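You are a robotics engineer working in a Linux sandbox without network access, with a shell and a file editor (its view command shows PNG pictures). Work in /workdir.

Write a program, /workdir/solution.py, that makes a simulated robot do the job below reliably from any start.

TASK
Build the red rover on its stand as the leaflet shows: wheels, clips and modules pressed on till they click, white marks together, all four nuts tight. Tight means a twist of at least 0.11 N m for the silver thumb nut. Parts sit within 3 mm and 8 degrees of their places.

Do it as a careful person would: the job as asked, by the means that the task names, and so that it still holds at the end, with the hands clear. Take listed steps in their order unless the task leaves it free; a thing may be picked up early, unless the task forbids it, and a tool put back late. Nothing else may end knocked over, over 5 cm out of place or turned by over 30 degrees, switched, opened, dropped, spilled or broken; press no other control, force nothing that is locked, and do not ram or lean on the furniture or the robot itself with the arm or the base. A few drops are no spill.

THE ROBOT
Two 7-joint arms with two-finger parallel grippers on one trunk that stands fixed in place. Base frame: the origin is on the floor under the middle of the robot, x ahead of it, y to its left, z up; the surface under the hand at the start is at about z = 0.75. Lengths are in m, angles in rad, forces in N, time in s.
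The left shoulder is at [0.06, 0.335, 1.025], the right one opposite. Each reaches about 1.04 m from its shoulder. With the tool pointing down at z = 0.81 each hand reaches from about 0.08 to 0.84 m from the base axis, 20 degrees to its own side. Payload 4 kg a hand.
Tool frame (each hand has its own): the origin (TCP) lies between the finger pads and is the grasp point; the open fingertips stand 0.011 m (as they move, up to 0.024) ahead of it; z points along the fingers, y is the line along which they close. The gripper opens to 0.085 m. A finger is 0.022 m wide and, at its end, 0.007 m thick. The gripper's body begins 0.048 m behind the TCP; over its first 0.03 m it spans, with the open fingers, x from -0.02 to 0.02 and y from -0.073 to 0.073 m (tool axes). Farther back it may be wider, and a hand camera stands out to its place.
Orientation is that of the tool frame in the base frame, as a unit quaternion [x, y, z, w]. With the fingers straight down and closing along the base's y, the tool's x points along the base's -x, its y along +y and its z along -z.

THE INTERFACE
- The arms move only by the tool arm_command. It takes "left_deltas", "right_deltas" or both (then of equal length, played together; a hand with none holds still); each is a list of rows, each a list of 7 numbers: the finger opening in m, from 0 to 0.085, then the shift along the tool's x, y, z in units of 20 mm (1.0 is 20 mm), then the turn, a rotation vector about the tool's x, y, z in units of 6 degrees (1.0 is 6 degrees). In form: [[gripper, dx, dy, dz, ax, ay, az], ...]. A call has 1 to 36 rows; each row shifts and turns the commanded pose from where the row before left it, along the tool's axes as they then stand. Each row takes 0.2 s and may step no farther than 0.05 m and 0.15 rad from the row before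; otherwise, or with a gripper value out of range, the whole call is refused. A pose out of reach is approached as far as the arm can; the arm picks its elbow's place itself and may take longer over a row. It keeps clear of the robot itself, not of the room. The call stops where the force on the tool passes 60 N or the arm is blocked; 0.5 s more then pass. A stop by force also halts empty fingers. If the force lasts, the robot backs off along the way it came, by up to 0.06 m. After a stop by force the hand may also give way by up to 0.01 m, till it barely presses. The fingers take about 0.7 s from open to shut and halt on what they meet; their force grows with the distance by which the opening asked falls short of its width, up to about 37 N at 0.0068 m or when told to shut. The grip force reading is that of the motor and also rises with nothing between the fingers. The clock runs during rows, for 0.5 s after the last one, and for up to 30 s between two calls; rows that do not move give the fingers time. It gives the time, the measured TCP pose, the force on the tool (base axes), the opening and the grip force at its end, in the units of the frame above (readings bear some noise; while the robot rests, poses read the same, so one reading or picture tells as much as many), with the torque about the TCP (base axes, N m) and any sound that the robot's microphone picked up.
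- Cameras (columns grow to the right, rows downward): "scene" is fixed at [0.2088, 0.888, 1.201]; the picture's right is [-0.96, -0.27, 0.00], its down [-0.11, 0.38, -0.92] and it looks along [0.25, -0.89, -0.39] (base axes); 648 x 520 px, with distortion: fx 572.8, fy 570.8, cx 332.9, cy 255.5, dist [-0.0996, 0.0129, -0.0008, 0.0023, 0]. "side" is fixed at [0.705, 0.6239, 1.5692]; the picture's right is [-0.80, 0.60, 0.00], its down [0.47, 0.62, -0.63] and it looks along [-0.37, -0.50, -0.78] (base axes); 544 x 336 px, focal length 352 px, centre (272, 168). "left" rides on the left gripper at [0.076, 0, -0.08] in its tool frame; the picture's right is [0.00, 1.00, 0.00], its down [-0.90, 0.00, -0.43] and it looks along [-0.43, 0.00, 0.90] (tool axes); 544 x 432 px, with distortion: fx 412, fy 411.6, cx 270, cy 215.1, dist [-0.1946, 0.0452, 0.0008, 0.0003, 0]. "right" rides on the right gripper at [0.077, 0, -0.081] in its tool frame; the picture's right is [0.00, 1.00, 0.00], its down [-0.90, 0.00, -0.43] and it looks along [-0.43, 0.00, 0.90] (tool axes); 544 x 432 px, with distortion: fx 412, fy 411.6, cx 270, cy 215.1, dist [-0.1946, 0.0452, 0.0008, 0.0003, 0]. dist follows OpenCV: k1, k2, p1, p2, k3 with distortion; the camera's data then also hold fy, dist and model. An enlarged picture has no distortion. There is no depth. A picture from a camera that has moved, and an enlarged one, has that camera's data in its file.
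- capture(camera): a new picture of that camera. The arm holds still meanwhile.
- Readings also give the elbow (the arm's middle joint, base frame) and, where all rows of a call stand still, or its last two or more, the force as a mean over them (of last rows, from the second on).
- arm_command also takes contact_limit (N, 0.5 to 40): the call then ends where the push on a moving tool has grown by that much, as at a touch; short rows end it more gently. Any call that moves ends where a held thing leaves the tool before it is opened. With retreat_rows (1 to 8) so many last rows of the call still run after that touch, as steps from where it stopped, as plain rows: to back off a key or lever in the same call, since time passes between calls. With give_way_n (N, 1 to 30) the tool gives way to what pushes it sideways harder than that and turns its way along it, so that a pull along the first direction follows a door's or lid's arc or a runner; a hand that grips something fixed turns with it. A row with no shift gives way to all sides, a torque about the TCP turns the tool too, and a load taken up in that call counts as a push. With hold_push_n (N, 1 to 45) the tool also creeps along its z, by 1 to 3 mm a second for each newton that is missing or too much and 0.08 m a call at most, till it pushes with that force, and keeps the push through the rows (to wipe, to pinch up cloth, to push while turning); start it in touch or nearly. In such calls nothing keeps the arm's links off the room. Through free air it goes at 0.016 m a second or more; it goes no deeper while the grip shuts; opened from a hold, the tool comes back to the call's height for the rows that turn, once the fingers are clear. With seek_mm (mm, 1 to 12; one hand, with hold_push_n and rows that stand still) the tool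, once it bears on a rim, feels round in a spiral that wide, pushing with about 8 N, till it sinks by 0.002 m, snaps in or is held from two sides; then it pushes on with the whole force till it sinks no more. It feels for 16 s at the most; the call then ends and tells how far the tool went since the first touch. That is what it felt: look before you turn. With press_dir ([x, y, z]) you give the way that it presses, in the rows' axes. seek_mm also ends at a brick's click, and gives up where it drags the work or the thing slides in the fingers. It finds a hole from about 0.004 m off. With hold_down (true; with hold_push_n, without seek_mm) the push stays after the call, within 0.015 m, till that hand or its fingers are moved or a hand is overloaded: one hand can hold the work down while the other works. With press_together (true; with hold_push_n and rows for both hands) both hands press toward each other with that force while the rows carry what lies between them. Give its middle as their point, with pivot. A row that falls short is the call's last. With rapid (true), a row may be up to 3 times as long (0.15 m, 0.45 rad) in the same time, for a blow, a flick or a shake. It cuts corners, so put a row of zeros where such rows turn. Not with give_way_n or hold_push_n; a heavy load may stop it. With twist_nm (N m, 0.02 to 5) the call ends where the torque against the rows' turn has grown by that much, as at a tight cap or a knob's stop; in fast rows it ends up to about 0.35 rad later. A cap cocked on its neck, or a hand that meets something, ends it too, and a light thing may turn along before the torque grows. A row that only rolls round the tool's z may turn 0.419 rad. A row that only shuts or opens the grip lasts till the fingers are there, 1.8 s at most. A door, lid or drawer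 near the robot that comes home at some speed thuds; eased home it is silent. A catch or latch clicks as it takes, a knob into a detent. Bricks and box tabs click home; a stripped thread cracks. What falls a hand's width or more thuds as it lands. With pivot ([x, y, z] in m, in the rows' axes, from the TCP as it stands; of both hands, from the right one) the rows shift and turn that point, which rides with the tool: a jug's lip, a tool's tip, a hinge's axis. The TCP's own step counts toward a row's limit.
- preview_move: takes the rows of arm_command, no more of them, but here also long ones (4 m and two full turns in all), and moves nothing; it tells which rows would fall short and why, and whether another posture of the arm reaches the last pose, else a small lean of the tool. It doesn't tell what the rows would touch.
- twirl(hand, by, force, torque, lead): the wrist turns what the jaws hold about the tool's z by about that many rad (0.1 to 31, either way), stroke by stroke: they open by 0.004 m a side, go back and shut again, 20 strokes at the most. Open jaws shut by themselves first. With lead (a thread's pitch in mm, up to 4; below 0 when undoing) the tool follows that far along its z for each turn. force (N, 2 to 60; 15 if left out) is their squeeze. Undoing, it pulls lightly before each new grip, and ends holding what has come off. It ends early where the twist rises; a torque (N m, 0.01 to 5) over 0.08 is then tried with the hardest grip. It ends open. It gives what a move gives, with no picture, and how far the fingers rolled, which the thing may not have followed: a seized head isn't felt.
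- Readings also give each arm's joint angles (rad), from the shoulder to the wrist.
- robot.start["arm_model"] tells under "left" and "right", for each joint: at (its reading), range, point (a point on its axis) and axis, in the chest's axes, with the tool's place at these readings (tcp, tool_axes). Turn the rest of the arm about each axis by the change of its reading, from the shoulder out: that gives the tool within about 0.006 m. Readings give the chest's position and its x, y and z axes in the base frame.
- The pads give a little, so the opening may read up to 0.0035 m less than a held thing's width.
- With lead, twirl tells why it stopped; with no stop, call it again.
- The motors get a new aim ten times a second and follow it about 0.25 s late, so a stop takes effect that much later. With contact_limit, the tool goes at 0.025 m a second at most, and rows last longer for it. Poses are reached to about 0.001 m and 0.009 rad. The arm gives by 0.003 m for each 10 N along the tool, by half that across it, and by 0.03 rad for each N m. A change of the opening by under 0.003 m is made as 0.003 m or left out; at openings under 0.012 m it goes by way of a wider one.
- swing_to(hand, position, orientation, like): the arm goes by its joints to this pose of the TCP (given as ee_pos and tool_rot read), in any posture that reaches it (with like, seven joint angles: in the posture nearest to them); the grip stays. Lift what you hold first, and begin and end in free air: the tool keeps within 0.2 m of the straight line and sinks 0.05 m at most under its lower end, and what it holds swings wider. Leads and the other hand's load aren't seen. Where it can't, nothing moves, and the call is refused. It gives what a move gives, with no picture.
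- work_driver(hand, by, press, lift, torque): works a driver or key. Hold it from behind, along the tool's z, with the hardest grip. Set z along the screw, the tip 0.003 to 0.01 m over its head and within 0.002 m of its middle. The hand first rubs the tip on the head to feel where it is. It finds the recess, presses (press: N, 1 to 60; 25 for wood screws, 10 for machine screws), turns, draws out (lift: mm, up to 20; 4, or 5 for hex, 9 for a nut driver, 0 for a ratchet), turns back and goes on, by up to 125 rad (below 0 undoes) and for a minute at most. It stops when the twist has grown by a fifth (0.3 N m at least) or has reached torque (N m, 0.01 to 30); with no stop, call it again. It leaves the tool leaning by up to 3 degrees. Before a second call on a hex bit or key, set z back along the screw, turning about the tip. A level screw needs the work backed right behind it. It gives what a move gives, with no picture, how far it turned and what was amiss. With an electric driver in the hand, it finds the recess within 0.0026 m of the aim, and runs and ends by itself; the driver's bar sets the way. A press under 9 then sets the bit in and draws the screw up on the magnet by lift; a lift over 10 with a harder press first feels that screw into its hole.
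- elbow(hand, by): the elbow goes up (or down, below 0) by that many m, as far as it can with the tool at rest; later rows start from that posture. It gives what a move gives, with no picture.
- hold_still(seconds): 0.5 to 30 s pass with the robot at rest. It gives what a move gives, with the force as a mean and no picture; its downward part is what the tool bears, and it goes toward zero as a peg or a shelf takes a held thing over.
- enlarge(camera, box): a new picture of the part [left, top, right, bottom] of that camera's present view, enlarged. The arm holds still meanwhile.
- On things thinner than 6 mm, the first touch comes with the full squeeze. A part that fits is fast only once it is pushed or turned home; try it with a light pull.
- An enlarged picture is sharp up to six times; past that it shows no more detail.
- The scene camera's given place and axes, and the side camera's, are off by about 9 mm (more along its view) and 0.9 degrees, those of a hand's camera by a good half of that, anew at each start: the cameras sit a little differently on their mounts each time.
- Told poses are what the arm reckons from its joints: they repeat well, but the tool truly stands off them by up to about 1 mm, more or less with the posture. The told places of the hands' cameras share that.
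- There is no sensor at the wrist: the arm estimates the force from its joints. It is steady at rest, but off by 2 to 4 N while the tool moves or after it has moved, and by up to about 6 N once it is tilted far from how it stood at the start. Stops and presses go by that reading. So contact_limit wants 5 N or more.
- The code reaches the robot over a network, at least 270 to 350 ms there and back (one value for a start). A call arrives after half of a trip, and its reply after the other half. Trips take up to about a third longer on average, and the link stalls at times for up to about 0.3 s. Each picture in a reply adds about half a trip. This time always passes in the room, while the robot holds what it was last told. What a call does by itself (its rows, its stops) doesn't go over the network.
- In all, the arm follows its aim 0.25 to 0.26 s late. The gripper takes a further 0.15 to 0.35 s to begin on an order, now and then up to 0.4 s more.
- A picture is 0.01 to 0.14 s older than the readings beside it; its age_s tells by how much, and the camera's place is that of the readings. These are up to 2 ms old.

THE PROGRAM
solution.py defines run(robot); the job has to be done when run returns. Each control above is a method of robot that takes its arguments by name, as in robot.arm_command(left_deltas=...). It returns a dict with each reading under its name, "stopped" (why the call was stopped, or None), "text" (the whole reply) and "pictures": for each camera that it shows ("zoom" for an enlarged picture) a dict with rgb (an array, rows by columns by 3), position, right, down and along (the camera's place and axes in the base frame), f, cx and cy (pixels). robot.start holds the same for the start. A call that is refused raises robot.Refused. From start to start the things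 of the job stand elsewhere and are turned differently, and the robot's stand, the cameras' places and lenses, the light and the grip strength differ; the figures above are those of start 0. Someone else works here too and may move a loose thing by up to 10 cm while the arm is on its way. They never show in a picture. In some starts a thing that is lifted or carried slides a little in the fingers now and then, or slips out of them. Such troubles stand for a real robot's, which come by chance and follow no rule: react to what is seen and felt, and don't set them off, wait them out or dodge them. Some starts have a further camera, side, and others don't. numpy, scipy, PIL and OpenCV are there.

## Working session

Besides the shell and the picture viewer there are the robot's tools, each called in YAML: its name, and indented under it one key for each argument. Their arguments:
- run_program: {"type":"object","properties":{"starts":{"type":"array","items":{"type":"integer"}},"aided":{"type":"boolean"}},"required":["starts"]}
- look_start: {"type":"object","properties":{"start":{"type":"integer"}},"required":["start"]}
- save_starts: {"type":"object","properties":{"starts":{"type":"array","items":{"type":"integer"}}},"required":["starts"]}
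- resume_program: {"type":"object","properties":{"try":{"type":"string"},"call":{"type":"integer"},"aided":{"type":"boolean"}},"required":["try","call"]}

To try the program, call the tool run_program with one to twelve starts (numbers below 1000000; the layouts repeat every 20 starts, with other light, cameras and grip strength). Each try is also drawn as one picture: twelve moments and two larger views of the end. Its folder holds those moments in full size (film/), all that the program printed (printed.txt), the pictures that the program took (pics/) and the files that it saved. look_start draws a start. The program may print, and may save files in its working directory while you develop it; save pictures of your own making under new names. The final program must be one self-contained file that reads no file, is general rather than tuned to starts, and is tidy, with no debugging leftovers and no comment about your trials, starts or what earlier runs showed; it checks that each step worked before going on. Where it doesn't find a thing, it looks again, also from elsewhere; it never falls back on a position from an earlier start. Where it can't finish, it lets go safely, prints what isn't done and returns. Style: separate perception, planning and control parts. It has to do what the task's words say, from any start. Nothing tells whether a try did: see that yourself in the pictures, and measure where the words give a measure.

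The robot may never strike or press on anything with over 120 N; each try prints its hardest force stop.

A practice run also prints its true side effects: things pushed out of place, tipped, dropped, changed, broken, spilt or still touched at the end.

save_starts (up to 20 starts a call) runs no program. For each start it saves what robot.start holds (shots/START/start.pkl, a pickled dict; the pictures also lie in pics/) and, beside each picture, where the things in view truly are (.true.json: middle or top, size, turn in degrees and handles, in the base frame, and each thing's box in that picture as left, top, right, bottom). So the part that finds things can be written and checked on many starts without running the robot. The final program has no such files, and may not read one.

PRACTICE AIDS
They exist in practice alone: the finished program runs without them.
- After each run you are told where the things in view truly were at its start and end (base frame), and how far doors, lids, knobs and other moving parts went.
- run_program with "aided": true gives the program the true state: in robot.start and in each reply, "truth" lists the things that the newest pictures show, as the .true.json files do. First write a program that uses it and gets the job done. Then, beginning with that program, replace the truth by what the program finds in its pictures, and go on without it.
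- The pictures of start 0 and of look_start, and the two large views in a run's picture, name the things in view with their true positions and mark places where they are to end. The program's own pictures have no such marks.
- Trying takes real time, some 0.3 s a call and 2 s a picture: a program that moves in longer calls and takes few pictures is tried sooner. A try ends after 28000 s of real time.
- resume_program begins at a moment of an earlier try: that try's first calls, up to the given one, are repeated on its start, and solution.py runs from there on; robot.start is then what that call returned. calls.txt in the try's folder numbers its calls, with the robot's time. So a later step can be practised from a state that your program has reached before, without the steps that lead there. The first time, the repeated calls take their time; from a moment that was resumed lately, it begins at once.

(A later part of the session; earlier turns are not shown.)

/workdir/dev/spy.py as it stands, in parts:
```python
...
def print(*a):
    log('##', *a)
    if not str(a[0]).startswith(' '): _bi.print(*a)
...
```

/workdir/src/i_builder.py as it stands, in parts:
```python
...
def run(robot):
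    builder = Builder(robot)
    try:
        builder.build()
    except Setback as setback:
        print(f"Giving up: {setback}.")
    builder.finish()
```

run_program:
  starts: [120,121,122,123,124,125,131,132,134,135,136,137]
  aided: false

```text
start 120: the program ran to its end; ended at 2498 s after 743 calls; force stops 0; side effects: none; picture: runs/027_start120/film.png
truly, at the start (base frame, m): gear motor middle [0.303, 0.011, 0.77], turned 82.0 degrees; gear motor middle [0.539, 0.11, 0.775], turned -70.0 degrees; rover battery middle [0.465, 0.185, 0.766], turned 180.0 degrees; deck spacer middle [0.505, 0.408, 0.771], turned -57.0 degrees; deck spacer middle [0.396, 0.437, 0.771], turned -84.0 degrees; deck spacer middle [0.469, 0.256, 0.776], turned 40.0 degrees; deck spacer middle [0.478, 0.294, 0.776], turned 83.0 degrees; rover deck middle [0.557, -0.402, 0.777], turned 80.0 degrees; drive wheel middle [0.384, -0.17, 0.766], turned -70.0 degrees; drive wheel middle [0.441, 0.11, 0.766], turned 32.0 degrees; motor clip middle [0.317, -0.203, 0.766], turned -105.0 degrees; motor clip middle [0.316, -0.069, 0.766], turned -104.0 degrees; silver thumb nut middle [0.635, 0.33, 0.757], turned -138.0 degrees; silver thumb nut middle [0.496, 0.359, 0.762], turned -87.0 degrees; silver thumb nut middle [0.661, 0.244, 0.757], turned 122.0 degrees; silver thumb nut middle [0.359, 0.296, 0.762], turned -13.0 degrees
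truly, at the end (base frame, m): gear motor middle [0.495, 0.027, 0.792], turned 180.0 degrees; gear motor middle [0.495, -0.086, 0.792], turned 180.0 degrees; rover battery middle [0.44, -0.03, 0.792], turned 0.0 degrees; deck spacer middle [0.548, -0.077, 0.802], turned 52.0 degrees; deck spacer middle [0.547, 0.019, 0.802], turned 96.0 degrees; deck spacer middle [0.376, 0.018, 0.802], turned 175.0 degrees; deck spacer middle [0.376, -0.078, 0.802], turned -86.0 degrees; rover deck middle [0.461, -0.029, 0.835], turned 180.0 degrees; drive wheel middle [0.517, 0.047, 0.791], turned -180.0 degrees; drive wheel middle [0.517, -0.107, 0.791], turned 6.0 degrees; motor clip middle [0.497, 0.016, 0.795], turned 0.0 degrees; motor clip middle [0.497, -0.076, 0.795], turned 180.0 degrees; silver thumb nut middle [0.547, 0.018, 0.834], turned 178.0 degrees; silver thumb nut middle [0.547, -0.078, 0.834], turned -179.0 degrees; silver thumb nut middle [0.375, -0.078, 0.834], turned -131.0 degrees; silver thumb nut middle [0.375, 0.018, 0.834], turned 78.0 degrees
Trying again: the line sensor could not be gripped.
Trying again: the deck is not where it was.
Trying again: the deck has left the fingers.
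The rover is built.

start 121: the program ran to its end; ended at 2223 s after 676 calls; force stops 0; side effects: none; picture: runs/027_start121/film.png
truly, at the start (base frame, m): gear motor middle [0.544, -0.196, 0.775], turned -18.0 degrees; gear motor middle [0.547, 0.126, 0.775], turned 2.0 degrees; rover battery middle [0.465, 0.185, 0.766], turned 180.0 degrees; deck spacer middle [0.394, 0.252, 0.776], turned -180.0 degrees; deck spacer middle [0.377, 0.3, 0.776], turned -19.0 degrees; deck spacer middle [0.347, 0.363, 0.776], turned -79.0 degrees; deck spacer middle [0.489, 0.246, 0.776], turned -144.0 degrees; rover deck middle [0.421, -0.414, 0.777], turned -77.0 degrees; drive wheel middle [0.365, -0.148, 0.766], turned 174.0 degrees; drive wheel middle [0.423, 0.103, 0.766], turned 17.0 degrees; motor clip middle [0.391, -0.269, 0.761], turned 14.0 degrees; motor clip middle [0.566, 0.2, 0.761], turned 25.0 degrees; silver thumb nut middle [0.521, 0.361, 0.762], turned -43.0 degrees; silver thumb nut middle [0.577, 0.351, 0.762], turned -173.0 degrees; silver thumb nut middle [0.641, 0.271, 0.757], turned 47.0 degrees; silver thumb nut middle [0.405, 0.422, 0.757], turned 90.0 degrees
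truly, at the end (base frame, m): gear motor middle [0.495, -0.086, 0.792], turned 180.0 degrees; gear motor middle [0.495, 0.026, 0.792], turned 180.0 degrees; rover battery middle [0.44, -0.03, 0.792], turned 0.0 degrees; deck spacer middle [0.547, -0.077, 0.802], turned 77.0 degrees; deck spacer middle [0.376, -0.077, 0.802], turned -170.0 degrees; deck spacer middle [0.375, 0.019, 0.802], turned 115.0 degrees; deck spacer middle [0.547, 0.018, 0.802], turned 143.0 degrees; rover deck middle [0.461, -0.03, 0.835], turned 180.0 degrees; drive wheel middle [0.516, -0.107, 0.791], turned 1.0 degrees; drive wheel middle [0.517, 0.047, 0.791], turned 169.0 degrees; motor clip middle [0.498, 0.016, 0.795], turned 180.0 degrees; motor clip middle [0.497, -0.076, 0.795], turned 180.0 degrees; silver thumb nut middle [0.547, -0.078, 0.834], turned 45.0 degrees; silver thumb nut middle [0.376, 0.019, 0.834], turned 16.0 degrees; silver thumb nut middle [0.548, 0.018, 0.834], turned -146.0 degrees; silver thumb nut middle [0.375, -0.077, 0.834], turned -24.0 degrees
Trying again: the spacer is not where it was.
The rover is built.

start 122: the program ran to its end; ended at 2378 s after 732 calls; force stops 0; side effects: none; picture: runs/027_start122/film.png
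truly, at the start (base frame, m): gear motor middle [0.545, -0.242, 0.775], turned -90.0 degrees; gear motor middle [0.522, 0.079, 0.775], turned -19.0 degrees; rover battery middle [0.522, 0.167, 0.766], turned -78.0 degrees; deck spacer middle [0.341, 0.248, 0.776], turned -179.0 degrees; deck spacer middle [0.367, 0.214, 0.776], turned 13.0 degrees; deck spacer middle [0.455, 0.358, 0.771], turned -55.0 degrees; deck spacer middle [0.427, 0.205, 0.776], turned -55.0 degrees; rover deck middle [0.388, -0.428, 0.779], turned 1.0 degrees; drive wheel middle [0.375, -0.238, 0.766], turned -147.0 degrees; drive wheel middle [0.42, 0.07, 0.766], turned -13.0 degrees; motor clip middle [0.476, -0.195, 0.761], turned -82.0 degrees; motor clip middle [0.579, 0.005, 0.761], turned -171.0 degrees; silver thumb nut middle [0.699, 0.179, 0.757], turned -97.0 degrees; silver thumb nut middle [0.46, 0.402, 0.757], turned -149.0 degrees; silver thumb nut middle [0.327, 0.357, 0.757], turned -161.0 degrees; silver thumb nut middle [0.439, 0.246, 0.762], turned 39.0 degrees
truly, at the end (base frame, m): gear motor middle [0.495, -0.136, 0.792], turned 180.0 degrees; gear motor middle [0.495, -0.024, 0.792], turned 180.0 degrees; rover battery middle [0.44, -0.08, 0.792], turned 0.0 degrees; deck spacer middle [0.376, -0.129, 0.802], turned -105.0 degrees; deck spacer middle [0.376, -0.032, 0.802], turned -104.0 degrees; deck spacer middle [0.547, -0.032, 0.802], turned -175.0 degrees; deck spacer middle [0.547, -0.128, 0.802], turned 143.0 degrees; rover deck middle [0.462, -0.08, 0.835], turned 180.0 degrees; drive wheel middle [0.516, -0.157, 0.791], turned 2.0 degrees; drive wheel middle [0.516, -0.003, 0.792], turned 180.0 degrees; motor clip middle [0.498, -0.034, 0.795],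 turned 179.0 degrees; motor clip middle [0.497, -0.126, 0.795], turned 179.0 degrees; silver thumb nut middle [0.375, -0.128, 0.834], turned 62.0 degrees; silver thumb nut middle [0.376, -0.032, 0.834], turned 140.0 degrees; silver thumb nut middle [0.547, -0.128, 0.834], turned 54.0 degrees; silver thumb nut middle [0.548, -0.032, 0.834], turned 35.0 degrees
Trying again: the spacer is not where it was.
Trying again: the deck is not where it was.
The rover is built.

start 123: the program ran to its end; ended at 2367 s after 725 calls; force stops 0; side effects: none; picture: runs/027_start123/film.png
truly, at the start (base frame, m): gear motor middle [0.546, -0.21, 0.775], turned 35.0 degrees; gear motor middle [0.562, 0.111, 0.775], turned 9.0 degrees; rover battery middle [0.537, 0.216, 0.766], turned -74.0 degrees; deck spacer middle [0.607, 0.385, 0.771], turned 62.0 degrees; deck spacer middle [0.667, 0.29, 0.771], turned -21.0 degrees; deck spacer middle [0.709, 0.23, 0.771], turned 145.0 degrees; deck spacer middle [0.35, 0.424, 0.771], turned 79.0 degrees; rover deck middle [0.486, -0.431, 0.775], turned 153.0 degrees; drive wheel middle [0.39, -0.18, 0.766], turned -90.0 degrees; drive wheel middle [0.415, 0.134, 0.766], turned 2.0 degrees; motor clip middle [0.318, 0.059, 0.766], turned -70.0 degrees; motor clip middle [0.498, 0.127, 0.761], turned 121.0 degrees; silver thumb nut middle [0.458, 0.347, 0.762], turned 116.0 degrees; silver thumb nut middle [0.53, 0.37, 0.762], turned -127.0 degrees; silver thumb nut middle [0.483, 0.296, 0.762], turned -170.0 degrees; silver thumb nut middle [0.442, 0.247, 0.762], turned -41.0 degrees
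truly, at the end (base frame, m): gear motor middle [0.495, 0.027, 0.792], turned 180.0 degrees; gear motor middle [0.495, -0.086, 0.792], turned 180.0 degrees; rover battery middle [0.439, -0.029, 0.792], turned 0.0 degrees; deck spacer middle [0.375, -0.078, 0.802], turned -177.0 degrees; deck spacer middle [0.547, 0.018, 0.802], turned 24.0 degrees; deck spacer middle [0.547, -0.077, 0.802], turned 25.0 degrees; deck spacer middle [0.375, 0.019, 0.802], turned -117.0 degrees; rover deck middle [0.46, -0.029, 0.835], turned 180.0 degrees; drive wheel middle [0.516, 0.048, 0.791], turned -179.0 degrees; drive wheel middle [0.516, -0.107, 0.791], turned -180.0 degrees; motor clip middle [0.497, 0.017, 0.795], turned 0.0 degrees; motor clip middle [0.497, -0.075, 0.795], turned -180.0 degrees; silver thumb nut middle [0.375, 0.019, 0.834], turned -178.0 degrees; silver thumb nut middle [0.547, 0.019, 0.834], turned 123.0 degrees; silver thumb nut middle [0.375, -0.077, 0.834], turned 4.0 degrees; silver thumb nut middle [0.547, -0.077, 0.834], turned 139.0 degrees
Trying again: the motor is not where it was.
The rover is built.

start 124: the program ran to its end; ended at 2007 s after 776 calls; force stops 0; side effects: none; picture: runs/027_start124/film.png
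truly, at the start (base frame, m): gear motor middle [0.487, -0.122, 0.775], turned -123.0 degrees; gear motor middle [0.437, 0.134, 0.775], turned -93.0 degrees; rover battery middle [0.321, 0.247, 0.766], turned -148.0 degrees; deck spacer middle [0.413, 0.278, 0.776], turned -13.0 degrees; deck spacer middle [0.455, 0.482, 0.771], turned -23.0 degrees; deck spacer middle [0.512, 0.429, 0.776], turned 58.0 degrees; deck spacer middle [0.605, 0.342, 0.771], turned 98.0 degrees; rover deck middle [0.433, -0.407, 0.773], turned 137.0 degrees; drive wheel middle [0.34, -0.13, 0.766], turned -90.0 degrees; drive wheel middle [0.504, 0.236, 0.766], turned -149.0 degrees; motor clip middle [0.273, -0.023, 0.766], turned 99.0 degrees; motor clip middle [0.426, 0.204, 0.761], turned 129.0 degrees; silver thumb nut middle [0.325, 0.378, 0.762], turned -165.0 degrees; silver thumb nut middle [0.28, 0.458, 0.757], turned 174.0 degrees; silver thumb nut middle [0.408, 0.418, 0.762], turned -154.0 degrees; silver thumb nut middle [0.521, 0.329, 0.762], turned -68.0 degrees
truly, at the end (base frame, m): gear motor middle [0.445, 0.076, 0.792], turned -180.0 degrees; gear motor middle [0.445, -0.092, 0.766], turned 150.0 degrees; rover battery middle [0.322, 0.247, 0.766], turned -148.0 degrees; deck spacer middle [0.414, 0.278, 0.776], turned -13.0 degrees; deck spacer middle [0.455, 0.482, 0.771], turned -23.0 degrees; deck spacer middle [0.513, 0.429, 0.776], turned 58.0 degrees; deck spacer middle [0.605, 0.342, 0.771], turned 98.0 degrees; rover deck middle [0.434, -0.408, 0.773], turned 137.0 degrees; drive wheel middle [0.466, 0.097, 0.791], turned -177.0 degrees; drive wheel middle [0.511, 0.23, 0.766], turned -146.0 degrees; motor clip middle [0.447, 0.065, 0.796], turned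 -179.0 degrees; motor clip middle [0.447, -0.012, 0.798], turned 5.0 degrees; silver thumb nut middle [0.326, 0.378, 0.762], turned -165.0 degrees; silver thumb nut middle [0.28, 0.458, 0.757], turned 174.0 degrees; silver thumb nut middle [0.409, 0.418, 0.762], turned -154.0 degrees; silver thumb nut middle [0.522, 0.329, 0.762], turned -68.0 degrees
Trying again: the motor could not be gripped.
Trying again: the right arm has no free way.
Trying again: the wheel would not go in.
Trying again: the clip is not where it was.
Trying again: the clip would not go in.
Trying again: the clip could not be gripped.
Trying again: the clip did not click.
Trying again: the clip did not click.
Trying again: the clip did not click.
Trying again: the clip did not click.
Trying again: the clip did not click.
Trying again: the clip did not click.
Trying again: the clip did not click.
Trying again: the wheel would not go in.
Trying again: the clip is not where it was.
Giving up: the clip could not be fitted.
Not fitted: clip, wheel, line sensor, battery, spacer, spacer, spacer, spacer, deck, nut, nut, nut, nut, beacon, sonar, controller.

start 125: the program ran to its end; ended at 2540 s after 789 calls; force stops 0; side effects: none; picture: runs/027_start125/film.png
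truly, at the start (base frame, m): gear motor middle [0.645, -0.292, 0.775], turned -90.0 degrees; gear motor middle [0.633, -0.002, 0.775], turned -30.0 degrees; rover battery middle [0.565, 0.085, 0.766], turned 180.0 degrees; deck spacer middle [0.435, 0.134, 0.776], turned -44.0 degrees; deck spacer middle [0.632, 0.251, 0.776], turned 115.0 degrees; deck spacer middle [0.56, 0.278, 0.776], turned 117.0 degrees; deck spacer middle [0.412, 0.266, 0.771], turned -137.0 degrees; rover deck middle [0.607, -0.548, 0.773], turned 21.0 degrees; drive wheel middle [0.49, -0.28, 0.766], turned -90.0 degrees; drive wheel middle [0.49, 0.02, 0.766], turned -90.0 degrees; motor clip middle [0.576, -0.377, 0.761], turned 82.0 degrees; motor clip middle [0.439, -0.22, 0.761], turned 96.0 degrees; silver thumb nut middle [0.776, 0.135, 0.757], turned -171.0 degrees; silver thumb nut middle [0.683, 0.135, 0.762], turned 115.0 degrees; silver thumb nut middle [0.624, 0.131, 0.762], turned 58.0 degrees; silver thumb nut middle [0.66, 0.305, 0.757], turned -172.0 degrees
truly, at the end (base frame, m): gear motor middle [0.596, -0.186, 0.792], turned 180.0 degrees; gear motor middle [0.596, -0.073, 0.792], turned 180.0 degrees; rover battery middle [0.541, -0.13, 0.792], turned 0.0 degrees; deck spacer middle [0.477, -0.082, 0.802], turned 141.0 degrees; deck spacer middle [0.649, -0.082, 0.802], turned 156.0 degrees; deck spacer middle [0.649, -0.177, 0.802], turned 114.0 degrees; deck spacer middle [0.477, -0.177, 0.802], turned 37.0 degrees; rover deck middle [0.564, -0.13, 0.835], turned 180.0 degrees; drive wheel middle [0.617, -0.207, 0.791], turned -98.0 degrees; drive wheel middle [0.618, -0.053, 0.791], turned -160.0 degrees; motor clip middle [0.599, -0.084, 0.795], turned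 0.0 degrees; motor clip middle [0.599, -0.176, 0.795], turned -180.0 degrees; silver thumb nut middle [0.649, -0.178, 0.834], turned 23.0 degrees; silver thumb nut middle [0.477, -0.178, 0.834], turned -28.0 degrees; silver thumb nut middle [0.477, -0.082, 0.834], turned 155.0 degrees; silver thumb nut middle [0.649, -0.082, 0.834], turned -56.0 degrees
Trying again: the clip could not be gripped.
Trying again: the deck is not where it was.
The rover is built.

start 131: the program ran to its end; ended at 2435 s after 741 calls; force stops 0; side effects: none; picture: runs/027_start131/film.png
truly, at the start (base frame, m): gear motor middle [0.587, -0.132, 0.775], turned -151.0 degrees; gear motor middle [0.616, 0.125, 0.775], turned 77.0 degrees; rover battery middle [0.534, 0.175, 0.766], turned -131.0 degrees; deck spacer middle [0.434, 0.379, 0.776], turned -37.0 degrees; deck spacer middle [0.619, 0.25, 0.776], turned -64.0 degrees; deck spacer middle [0.535, 0.409, 0.771], turned -44.0 degrees; deck spacer middle [0.623, 0.336, 0.776], turned 152.0 degrees; rover deck middle [0.508, -0.444, 0.774], turned 134.0 degrees; drive wheel middle [0.44, -0.18, 0.766], turned -90.0 degrees; drive wheel middle [0.418, 0.169, 0.766], turned -30.0 degrees; motor clip middle [0.353, -0.024, 0.756], turned -8.0 degrees; motor clip middle [0.43, 0.226, 0.761], turned -88.0 degrees; silver thumb nut middle [0.681, 0.31, 0.757], turned 54.0 degrees; silver thumb nut middle [0.401, 0.284, 0.762], turned 8.0 degrees; silver thumb nut middle [0.494, 0.443, 0.757], turned -117.0 degrees; silver thumb nut middle [0.504, 0.262, 0.762], turned 21.0 degrees
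truly, at the end (base frame, m): gear motor middle [0.546, -0.086, 0.792], turned 180.0 degrees; gear motor middle [0.546, 0.026, 0.792], turned 180.0 degrees; rover battery middle [0.491, -0.03, 0.792], turned 0.0 degrees; deck spacer middle [0.427, -0.077, 0.802], turned -172.0 degrees; deck spacer middle [0.598, 0.018, 0.802], turned 172.0 degrees; deck spacer middle [0.598, -0.078, 0.802], turned -130.0 degrees; deck spacer middle [0.427, 0.019, 0.802], turned 13.0 degrees; rover deck middle [0.513, -0.03, 0.835], turned -180.0 degrees; drive wheel middle [0.568, 0.047, 0.791], turned -179.0 degrees; drive wheel middle [0.567, -0.107, 0.791], turned 177.0 degrees; motor clip middle [0.548, -0.076, 0.795], turned -180.0 degrees; motor clip middle [0.548, 0.016, 0.795], turned 0.0 degrees; silver thumb nut middle [0.426, -0.077, 0.834], turned -78.0 degrees; silver thumb nut middle [0.426, 0.019, 0.834], turned -131.0 degrees; silver thumb nut middle [0.598, -0.078, 0.834], turned 129.0 degrees; silver thumb nut middle [0.598, 0.018, 0.834], turned -42.0 degrees
Trying again: the wheel is not where it was.
Trying again: the deck is not where it was.
The rover is built.

start 132: the program ran to its end; ended at 2336 s after 725 calls; force stops 0; side effects: none; picture: runs/027_start132/film.png
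truly, at the start (base frame, m): gear motor middle [0.512, -0.203, 0.775], turned 127.0 degrees; gear motor middle [0.549, 0.03, 0.775], turned 7.0 degrees; rover battery middle [0.519, 0.108, 0.766], turned -92.0 degrees; deck spacer middle [0.496, 0.29, 0.776], turned 3.0 degrees; deck spacer middle [0.459, 0.318, 0.776], turned 21.0 degrees; deck spacer middle [0.517, 0.327, 0.776], turned -134.0 degrees; deck spacer middle [0.551, 0.188, 0.776], turned -64.0 degrees; rover deck middle [0.459, -0.496, 0.774], turned 122.0 degrees; drive wheel middle [0.39, -0.201, 0.766], turned 48.0 degrees; drive wheel middle [0.433, 0.173, 0.766], turned 100.0 degrees; motor clip middle [0.298, -0.375, 0.756], turned -23.0 degrees; motor clip middle [0.565, -0.197, 0.761], turned -22.0 degrees; silver thumb nut middle [0.67, 0.184, 0.757], turned 142.0 degrees; silver thumb nut middle [0.619, 0.323, 0.757], turned -175.0 degrees; silver thumb nut middle [0.331, 0.284, 0.762], turned -104.0 degrees; silver thumb nut middle [0.421, 0.357, 0.757], turned 77.0 degrees
truly, at the end (base frame, m): gear motor middle [0.495, -0.136, 0.792], turned -180.0 degrees; gear motor middle [0.495, -0.023, 0.792], turned -180.0 degrees; rover battery middle [0.439, -0.08, 0.792], turned 0.0 degrees; deck spacer middle [0.376, -0.128, 0.802], turned -36.0 degrees; deck spacer middle [0.375, -0.032, 0.802], turned -121.0 degrees; deck spacer middle [0.547, -0.127, 0.802], turned -91.0 degrees; deck spacer middle [0.547, -0.031, 0.802], turned 117.0 degrees; rover deck middle [0.46, -0.079, 0.835], turned -180.0 degrees; drive wheel middle [0.517, -0.157, 0.791], turned -180.0 degrees; drive wheel middle [0.516, -0.003, 0.791], turned 2.0 degrees; motor clip middle [0.497, -0.034, 0.795], turned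 0.0 degrees; motor clip middle [0.497, -0.126, 0.795], turned -180.0 degrees; silver thumb nut middle [0.547, -0.128, 0.834], turned -70.0 degrees; silver thumb nut middle [0.375, -0.032, 0.834], turned 78.0 degrees; silver thumb nut middle [0.375, -0.128, 0.834], turned 103.0 degrees; silver thumb nut middle [0.547, -0.032, 0.834], turned -102.0 degrees
Trying again: the controller is not where it was.
The rover is built.

start 134: the program ran to its end; ended at 2322 s after 757 calls; force stops 0; side effects: none; picture: runs/027_start134/film.png
truly, at the start (base frame, m): gear motor middle [0.601, -0.324, 0.775], turned 93.0 degrees; gear motor middle [0.554, -0.061, 0.775], turned -99.0 degrees; rover battery middle [0.492, 0.053, 0.766], turned -123.0 degrees; deck spacer middle [0.632, 0.207, 0.776], turned 58.0 degrees; deck spacer middle [0.399, 0.214, 0.776], turned -44.0 degrees; deck spacer middle [0.669, 0.19, 0.771], turned 126.0 degrees; deck spacer middle [0.6, 0.105, 0.776], turned -59.0 degrees; rover deck middle [0.517, -0.559, 0.778], turned -88.0 degrees; drive wheel middle [0.441, -0.317, 0.766], turned -157.0 degrees; drive wheel middle [0.432, -0.044, 0.766], turned -117.0 degrees; motor clip middle [0.601, -0.266, 0.761], turned 81.0 degrees; motor clip middle [0.353, 0.073, 0.756], turned 1.0 degrees; silver thumb nut middle [0.395, 0.287, 0.757], turned -136.0 degrees; silver thumb nut middle [0.519, 0.225, 0.762], turned 81.0 degrees; silver thumb nut middle [0.422, 0.163, 0.762], turned -145.0 degrees; silver thumb nut middle [0.569, 0.204, 0.762], turned -40.0 degrees
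truly, at the end (base frame, m): gear motor middle [0.547, -0.125, 0.792], turned 180.0 degrees; gear motor middle [0.546, -0.238, 0.792], turned 180.0 degrees; rover battery middle [0.491, -0.181, 0.792], turned -180.0 degrees; deck spacer middle [0.599, -0.23, 0.802], turned -82.0 degrees; deck spacer middle [0.427, -0.134, 0.802], turned 108.0 degrees; deck spacer middle [0.427, -0.23, 0.802], turned 32.0 degrees; deck spacer middle [0.599, -0.133, 0.802], turned -99.0 degrees; rover deck middle [0.514, -0.182, 0.835], turned 180.0 degrees; drive wheel middle [0.568, -0.259, 0.791], turned -1.0 degrees; drive wheel middle [0.568, -0.104, 0.791], turned -174.0 degrees; motor clip middle [0.549, -0.228, 0.795], turned 0.0 degrees; motor clip middle [0.549, -0.136, 0.795], turned 0.0 degrees; silver thumb nut middle [0.427, -0.133, 0.834], turned 14.0 degrees; silver thumb nut middle [0.599, -0.23, 0.834], turned -14.0 degrees; silver thumb nut middle [0.599, -0.134, 0.834], turned 53.0 degrees; silver thumb nut middle [0.427, -0.229, 0.834], turned 173.0 degrees
The rover is built.

start 135: the program ran to its end; ended at 2601 s after 792 calls; force stops 0; side effects: none; picture: runs/027_start135/film.png
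truly, at the start (base frame, m): gear motor middle [0.357, -0.103, 0.77], turned 90.0 degrees; gear motor middle [0.596, 0.063, 0.775], turned -171.0 degrees; rover battery middle [0.515, 0.035, 0.766], turned 180.0 degrees; deck spacer middle [0.668, 0.182, 0.771], turned -85.0 degrees; deck spacer middle [0.392, 0.183, 0.776], turned -108.0 degrees; deck spacer middle [0.626, 0.187, 0.776], turned -136.0 degrees; deck spacer middle [0.544, 0.196, 0.776], turned -161.0 degrees; rover deck middle [0.44, -0.554, 0.778], turned 159.0 degrees; drive wheel middle [0.44, -0.33, 0.766], turned -90.0 degrees; drive wheel middle [0.44, -0.03, 0.766], turned -90.0 degrees; motor clip middle [0.651, -0.41, 0.766], turned 72.0 degrees; motor clip middle [0.347, 0.051, 0.756], turned -155.0 degrees; silver thumb nut middle [0.501, 0.312, 0.757], turned -67.0 degrees; silver thumb nut middle [0.39, 0.221, 0.762], turned 8.0 degrees; silver thumb nut middle [0.588, 0.256, 0.757], turned -127.0 degrees; silver thumb nut middle [0.485, 0.259, 0.757], turned 87.0 degrees
truly, at the end (base frame, m): gear motor middle [0.546, -0.125, 0.792], turned 180.0 degrees; gear motor middle [0.545, -0.237, 0.792], turned 180.0 degrees; rover battery middle [0.49, -0.181, 0.792], turned 0.0 degrees; deck spacer middle [0.426, -0.229, 0.802], turned -179.0 degrees; deck spacer middle [0.427, -0.133, 0.802], turned 110.0 degrees; deck spacer middle [0.598, -0.229, 0.802], turned -92.0 degrees; deck spacer middle [0.598, -0.134, 0.802], turned -113.0 degrees; rover deck middle [0.513, -0.18, 0.835], turned 180.0 degrees; drive wheel middle [0.567, -0.258, 0.792], turned -3.0 degrees; drive wheel middle [0.568, -0.104, 0.791], turned -173.0 degrees; motor clip middle [0.548, -0.135, 0.795], turned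 180.0 degrees; motor clip middle [0.548, -0.227, 0.795], turned 0.0 degrees; silver thumb nut middle [0.598, -0.229, 0.834], turned 82.0 degrees; silver thumb nut middle [0.426, -0.133, 0.834], turned 101.0 degrees; silver thumb nut middle [0.598, -0.133, 0.834], turned -39.0 degrees; silver thumb nut middle [0.426, -0.229, 0.834], turned 139.0 degrees
Trying again: the motor could not be gripped.
Trying again: the battery has left the fingers.
Trying again: the deck is not where it was.
The rover is built.

start 136: the program ran to its end; ended at 3175 s after 925 calls; force stops 0; side effects: none; picture: runs/027_start136/film.png
truly, at the start (base frame, m): gear motor middle [0.599, -0.366, 0.775], turned -16.0 degrees; gear motor middle [0.593, -0.051, 0.775], turned 46.0 degrees; rover battery middle [0.567, 0.057, 0.766], turned -34.0 degrees; deck spacer middle [0.624, 0.215, 0.776], turned -2.0 degrees; deck spacer middle [0.492, 0.18, 0.776], turned 29.0 degrees; deck spacer middle [0.55, 0.292, 0.771], turned -26.0 degrees; deck spacer middle [0.686, 0.117, 0.771], turned 84.0 degrees; rover deck middle [0.583, -0.574, 0.776], turned -14.0 degrees; drive wheel middle [0.454, -0.296, 0.766], turned -45.0 degrees; drive wheel middle [0.44, -0.03, 0.766], turned -90.0 degrees; motor clip middle [0.446, -0.411, 0.761], turned 11.0 degrees; motor clip middle [0.351, 0.026, 0.756], turned -94.0 degrees; silver thumb nut middle [0.568, 0.139, 0.762], turned -32.0 degrees; silver thumb nut middle [0.361, 0.274, 0.757], turned 104.0 degrees; silver thumb nut middle [0.362, 0.191, 0.759], turned 65.0 degrees; silver thumb nut middle [0.383, 0.116, 0.762], turned 17.0 degrees
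truly, at the end (base frame, m): gear motor middle [0.546, -0.238, 0.792], turned 180.0 degrees; gear motor middle [0.546, -0.125, 0.792], turned 180.0 degrees; rover battery middle [0.491, -0.181, 0.792], turned 180.0 degrees; deck spacer middle [0.599, -0.134, 0.802], turned 154.0 degrees; deck spacer middle [0.598, -0.23, 0.802], turned -25.0 degrees; deck spacer middle [0.426, -0.229, 0.802], turned 142.0 degrees; deck spacer middle [0.427, -0.133, 0.802], turned 4.0 degrees; rover deck middle [0.513, -0.182, 0.835], turned 180.0 degrees; drive wheel middle [0.567, -0.258, 0.791], turned -177.0 degrees; drive wheel middle [0.568, -0.104, 0.791], turned -178.0 degrees; motor clip middle [0.548, -0.135, 0.795], turned 0.0 degrees; motor clip middle [0.548, -0.227, 0.795], turned -180.0 degrees; silver thumb nut middle [0.598, -0.133, 0.834], turned -11.0 degrees; silver thumb nut middle [0.426, -0.133, 0.834], turned -75.0 degrees; silver thumb nut middle [0.426, -0.229, 0.834], turned 39.0 degrees; silver thumb nut middle [0.598, -0.229, 0.834], turned 37.0 degrees
Trying again: the spacer has left the fingers.
Trying again: the deck is not where it was.
The rover is built.

start 137: the program ran to its end; ended at 2859 s after 888 calls; force stops 0; side effects: none; picture: runs/027_start137/film.png
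truly, at the start (base frame, m): gear motor middle [0.495, -0.342, 0.775], turned -90.0 degrees; gear motor middle [0.498, 0.01, 0.775], turned -36.0 degrees; rover battery middle [0.415, 0.035, 0.766], turned 180.0 degrees; deck spacer middle [0.288, 0.179, 0.776], turned 178.0 degrees; deck spacer middle [0.284, 0.082, 0.776], turned -25.0 degrees; deck spacer middle [0.492, 0.225, 0.776], turned -139.0 degrees; deck spacer middle [0.655, 0.203, 0.771], turned 109.0 degrees; rover deck middle [0.394, -0.6, 0.772], turned -1.0 degrees; drive wheel middle [0.34, -0.33, 0.766], turned -90.0 degrees; drive wheel middle [0.326, -0.028, 0.766], turned -11.0 degrees; motor clip middle [0.467, -0.284, 0.761], turned 52.0 degrees; motor clip middle [0.519, -0.047, 0.761], turned 47.0 degrees; silver thumb nut middle [0.281, 0.251, 0.757], turned -39.0 degrees; silver thumb nut middle [0.427, 0.149, 0.762], turned -71.0 degrees; silver thumb nut middle [0.493, 0.178, 0.762], turned 65.0 degrees; silver thumb nut middle [0.359, 0.173, 0.762], turned -70.0 degrees
truly, at the end (base frame, m): gear motor middle [0.445, -0.238, 0.792], turned -180.0 degrees; gear motor middle [0.445, -0.125, 0.792], turned 180.0 degrees; rover battery middle [0.39, -0.181, 0.792], turned 0.0 degrees; deck spacer middle [0.326, -0.229, 0.802], turned -149.0 degrees; deck spacer middle [0.497, -0.23, 0.802], turned 79.0 degrees; deck spacer middle [0.326, -0.134, 0.802], turned -100.0 degrees; deck spacer middle [0.497, -0.134, 0.802], turned 144.0 degrees; rover deck middle [0.412, -0.181, 0.835], turned 180.0 degrees; drive wheel middle [0.467, -0.259, 0.791], turned -3.0 degrees; drive wheel middle [0.467, -0.105, 0.791], turned 179.0 degrees; motor clip middle [0.447, -0.228, 0.795], turned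 -179.0 degrees; motor clip middle [0.448, -0.136, 0.795], turned -180.0 degrees; silver thumb nut middle [0.326, -0.134, 0.834], turned -178.0 degrees; silver thumb nut middle [0.325, -0.23, 0.834], turned 32.0 degrees; silver thumb nut middle [0.498, -0.134, 0.834], turned 93.0 degrees; silver thumb nut middle [0.497, -0.23, 0.834], turned -59.0 degrees
Trying again: the clip is not where it was.
Trying again: the nut did not come tight.
Trying again: the nut did not come tight.
Trying again: the nut did not come tight.
Trying again: no way was found to fit the nut.
The rover is built.
```

```bash
cd /workdir && cp solution.py dev/solution_027.py && rm -rf dev/src_027 && cp -r src dev/src_027
ls runs/027_start124 runs/027_start124/film; ls runs/027_start124/pics | wc -l; ls runs/027_start124/pics | head -5; head -c 1500 runs/027_start124/calls.txt; cat dev/mont.py
```

```text
runs/027_start124:
calls.txt
film
film.png
pics
printed.txt
solution.py

runs/027_start124/film:
00_0s.png
01_46s.png
02_110s.png
03_178s.png
04_330s.png
05_505s.png
06_639s.png
07_881s.png
08_1231s.png
09_1533s.png
10_1789s.png
11_2007s.png
258
000_left.json
000_left.png
000_right.json
000_right.png
000_scene.json
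1 6.6 s swing_to
2 8.4 s swing_to
3 9.7 s hold_still
4 10.1 s capture
5 16.7 s swing_to
6 18.0 s hold_still
7 18.3 s capture
8 23.6 s swing_to
9 24.9 s hold_still
10 25.2 s capture
11 29.1 s swing_to
12 30.5 s hold_still
13 30.9 s capture
14 39.8 s swing_to
15 41.2 s hold_still
16 41.5 s capture
17 44.4 s swing_to
18 45.7 s hold_still
19 46.0 s capture
20 48.5 s swing_to
21 49.8 s hold_still
22 50.1 s capture
23 59.7 s swing_to
24 61.1 s hold_still
25 61.4 s capture
26 78.0 s swing_to
27 79.3 s hold_still
28 79.7 s capture
29 82.0 s swing_to
30 83.3 s hold_still
31 83.7 s capture
32 86.2 s swing_to
33 87.5 s hold_still
34 87.8 s capture
35 93.5 s swing_to
36 97.1 s swing_to
37 98.5 s hold_still
38 98.8 s capture
39 100.2 s arm_command
40 110.1 s swing_to
41 111.4 s hold_still
42 111.7 s capture
43 121.5 s swing_to
44 122.9 s hold_still
45 123.2 s capture
46 128.5 s swing_to
47 129.9 s hold_still
48 130.2 s capture
49 140.6 s swing_to
50 141.9 s hold_still
51 142.2 s capture
52 144.8 s swing_to
53 146.1 s hold_still
54 146.4 s capture
55 149.2 s swing_to
56 150.5 s hold_still
57 150.8 s capture
58 160.5 s swing_to
59 161.8 s hold_still
60 162.1 s capture
61 178.0 s swing_to
62 179.4 s hold_still
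63 179.8 s capture
64 182.1 s swing_to
65 183.4 s hold_still
66 183.7 s capture
67 224.4 s swing_to
68 234.0 s swing_to
69 235.4 s hold_still
70 235.7 s capture
71 237.8 s arm_command
72 238.8 s arm_command
73 241.6 s arm_command
74 243.4 s arm_command
75 245.3 s arm_command
76 246.5 simport sys
from PIL import Image, ImageDraw
# usage: mont.py out cols scale rot files...
out,cols,sc,rot=sys.argv[1],int(sys.argv[2]),float(sys.argv[3]),int(sys.argv[4])
ims=[Image.open(f).convert('RGB') for f in sys.argv[5:]]
ims=[i.rotate(rot,expand=True).resize((int(i.width*sc),int(i.height*sc)),Image.LANCZOS) for i in ims]
w=max(i.width for i in ims);h=max(i.height for i in ims)
M=Image.new('RGB',(w*cols,h*((len(ims)+cols-1)//cols)))
for k,i in enumerate(ims):
    M.paste(i,((k%cols)*w,(k//cols)*h)); ImageDraw.Draw(M).text(((k%cols)*w+3,(k//cols)*h+3),sys.argv[5+k].split('/')[-1][:-4],fill=(255,0,255))
M.save(out)
```

View /workdir/runs/027_start124/film.png

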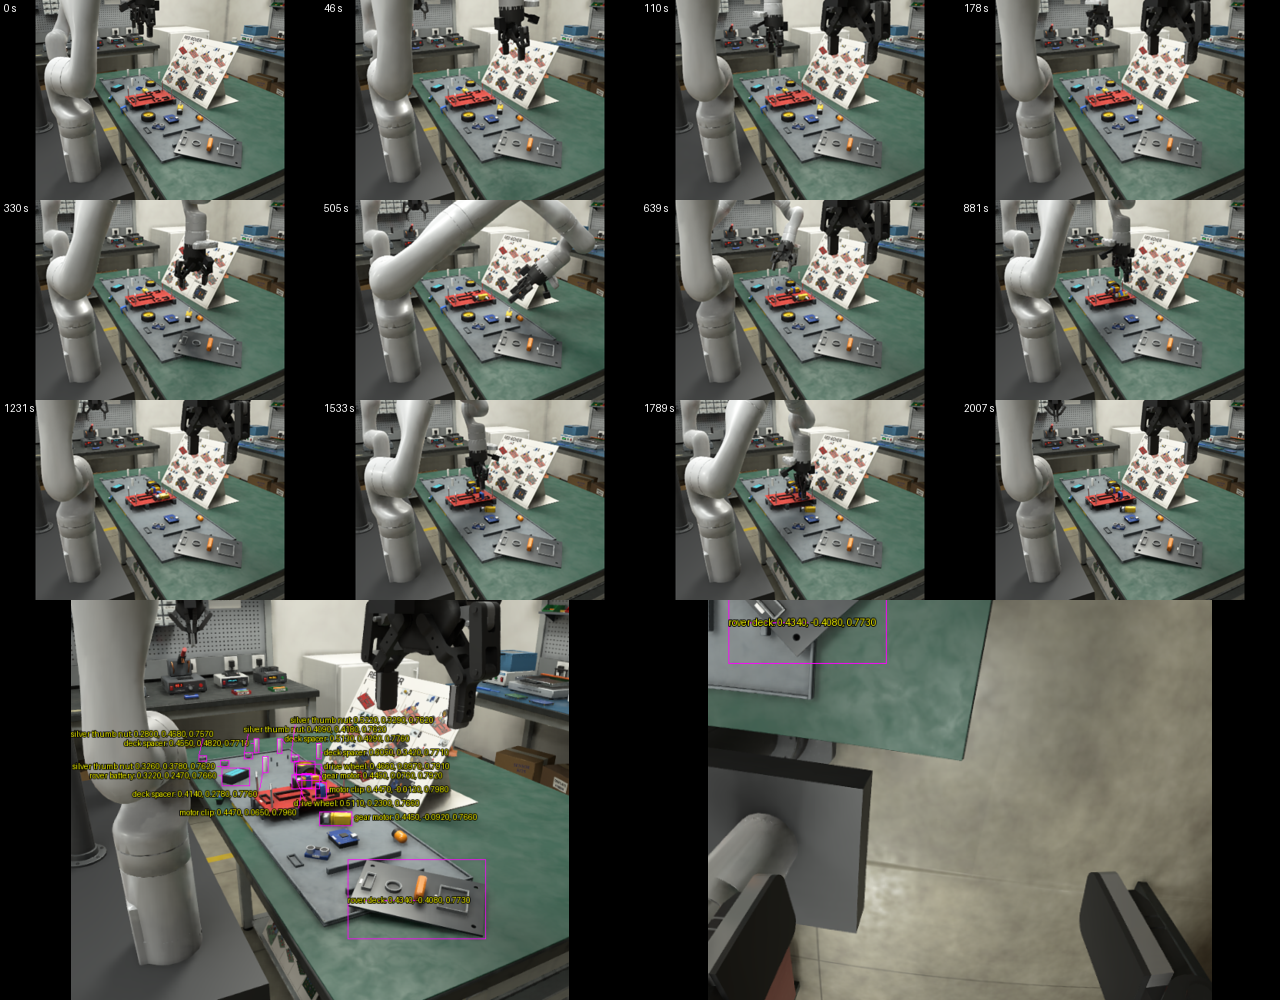

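```bash
cd /workdir && cat runs/027_start124/printed.txt | head -5; cat runs/027_start124/pics/010_right.json | head -c 700; echo; python3 - <<'EOF'
import glob,json,re,os
d='runs/027_start124'
caps=[(int(l.split()[0]),float(l.split()[1])) for l in open(d+'/calls.txt') if 'capture' in l]
fs=sorted(f for f in glob.glob(d+'/pics/*.png') if not os.path.basename(f).startswith('000'))
print(len(caps),len(fs))
print('; '.join(f"{os.path.basename(f)[:5]} c{c} {t:.0f}s" for f,(c,t) in zip(fs,caps) if t>220))
EOF
```

```text
Trying again: the motor could not be gripped.
Trying again: the right arm has no free way.
Trying again: the wheel would not go in.
Trying again: the clip is not where it was.
Trying again: the clip would not go in.

125 125
089_r c70 236s; 101_r c80 264s; 104_r c83 272s; 108_r c86 279s; 112_r c89 310s; 115_r c92 317s; 118_r c95 324s; 122_r c98 332s; 126_r c101 357s; 137_r c111 378s; 140_r c114 382s; 147_r c121 391s; 151_r c124 403s; 160_r c133 417s; 168_r c140 429s; 171_r c143 436s; 174_r c146 443s; 178_r c149 458s; 181_r c152 465s; 184_r c155 472s; 187_r c158 479s; 191_r c161 506s; 200_r c170 528s; 208_r c177 545s; 219_r c187 566s; 222_r c190 570s; 228_r c196 578s; 232_l c200 591s; 242_l c209 606s; 245_l c212 609s; 254_l c221 622s; 258_l c224 640s; 267_l c233 664s; 275_l c240 682s; 284_l c249 702s; 287_l c252 705s; 295_l c260 716s; 299_l c263 722s; 314_l c277 759s; 317_l c280 762s; 329_l c292 782s; 335_r c297 795s; 349_r c311 832s; 353_r c314 837s; 367_r c328 867s; 375_r c335 881s; 378_r c338 886s; 381_r c341 893s; 384_r c344 900s; 388_r c347 930s; 391_r c350 937s; 394_r c353 944s; 397_r c356 952s; 403_l c361 1003s; 412_l c370 1027s; 415_l c373 1030s; 425_l c383 1042s; 436_l c393 1055s; 446_l c403 1067s; 459_l c416 1094s; 467_l c423 1107s; 470_l c426 1123s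; 473_l c429 1130s; 477_l c432 1164s; 480_l c435 1181s; 483_l c438 1188s; 486_l c441 1195s; 491_r c445 1238s; 501_r c455 1262s; 504_r c458 1269s; 507_r c461 1277s; 511_r c464 1310s; 514_r c467 1318s; 517_r c470 1325s; 520_r c473 1332s; 525_l c477 1380s; 535_l c486 1403s; 538_l c489 1406s; 564_r c514 1458s; 586_r c536 1502s; 589_r c539 1515s; 613_l c562 1561s; 635_l c584 1596s; 659_r c607 1641s; 681_r c629 1678s; 704_r c651 1715s; 712_r c659 1736s; 715_r c662 1741s; 725_r c672 1754s; 735_r c682 1766s; 745_r c692 1779s; 760_r c706 1798s; 765_l c711 1819s; 768_l c714 1834s; 771_l c717 1842s; 774_l c720 1855s; 777_l c723 1870s; 780_l c726 1878s; 784_l c729 1885s; 788_r c733 1909s; 803_r c748 1942s; 806_r c751 1946s; 821_r c766 1976s; 830_r c774 2001scat: runs/027_start124/pics/010_right.json: No such file or directory
```

```bash
cd /workdir && sed -n '297,345p' runs/027_start124/calls.txt | tr '\n' ';'; P=runs/027_start124/pics; python3 dev/mont.py view/a.png 4 0.72 0 $P/200_right.png $P/208_right.png $P/219_right.png $P/222_right.png $P/228_right.png $P/335_right.png $P/349_right.png $P/353_right.png $P/367_right.png $P/375_right.png $P/378_right.png $P/381_right.png
```

```text
297 794.9 s capture;298 796.9 s arm_command;299 798.6 s arm_command;300 802.2 s arm_command;301 804.1 s arm_command;302 806.2 s arm_command;303 817.0 s swing_to;304 818.5 s arm_command;305 820.5 s arm_command;306 824.3 s swing_to;307 825.6 s arm_command;308 827.4 s arm_command;309 829.9 s arm_command;310 831.3 s hold_still;311 831.6 s capture;312 835.3 s arm_command;313 836.7 s hold_still;314 837.0 s capture;315 838.4 s arm_command;316 839.9 s arm_command;317 841.3 s arm_command;318 842.4 s swing_to;319 843.4 s arm_command;320 844.5 s swing_to;321 845.8 s arm_command;322 849.5 s swing_to;323 851.3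 s hold_still;324 852.9 s arm_command;325 863.9 s swing_to;326 865.1 s arm_command;327 866.5 s hold_still;328 866.9 s capture;329 871.6 s arm_command;330 873.0 s arm_command;331 874.2 s arm_command;332 876.1 s arm_command;333 879.6 s swing_to;334 880.9 s hold_still;335 881.2 s capture;336 884.1 s swing_to;337 885.4 s hold_still;338 885.7 s capture;339 891.5 s swing_to;340 892.8 s hold_still;341 893.1 s capture;342 898.8 s swing_to;343 900.1 s hold_still;344 900.5 s capture;345 928.1 s swing_to;
```

View /workdir/view/a.png

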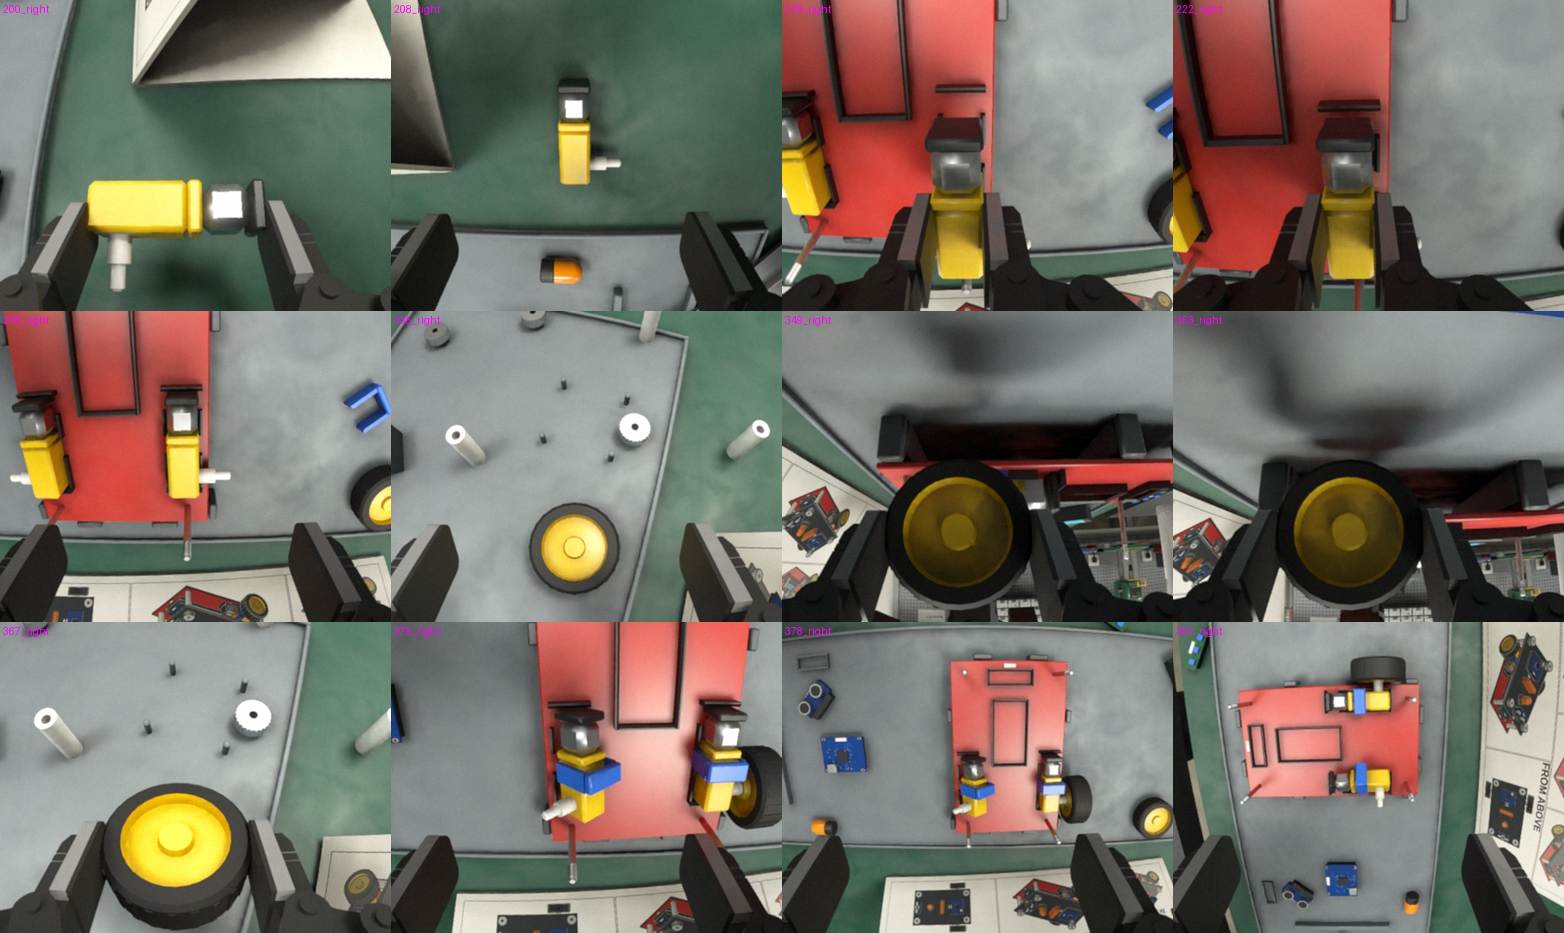

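```bash
cd /workdir && python3 - <<'EOF'
import glob,os,subprocess
fs=[]
for n in (120,121,122,123,125,131,132,134,135,136,137):
    f=sorted(f for f in glob.glob(f'runs/027_start{n}/pics/*.png'))
    f.sort(key=lambda p:int(os.path.basename(p).split('_')[0]))
    fs.append(f[-1])
subprocess.run(['python3','dev/mont.py','view/a.png','4','0.72','0',*fs])
print(fs)
EOF
```

```text
['runs/027_start120/pics/801_right.png', 'runs/027_start121/pics/733_right.png', 'runs/027_start122/pics/790_right.png', 'runs/027_start123/pics/781_right.png', 'runs/027_start125/pics/848_right.png', 'runs/027_start131/pics/798_right.png', 'runs/027_start132/pics/783_right.png', 'runs/027_start134/pics/816_right.png', 'runs/027_start135/pics/853_right.png', 'runs/027_start136/pics/993_right.png', 'runs/027_start137/pics/952_right.png']
```

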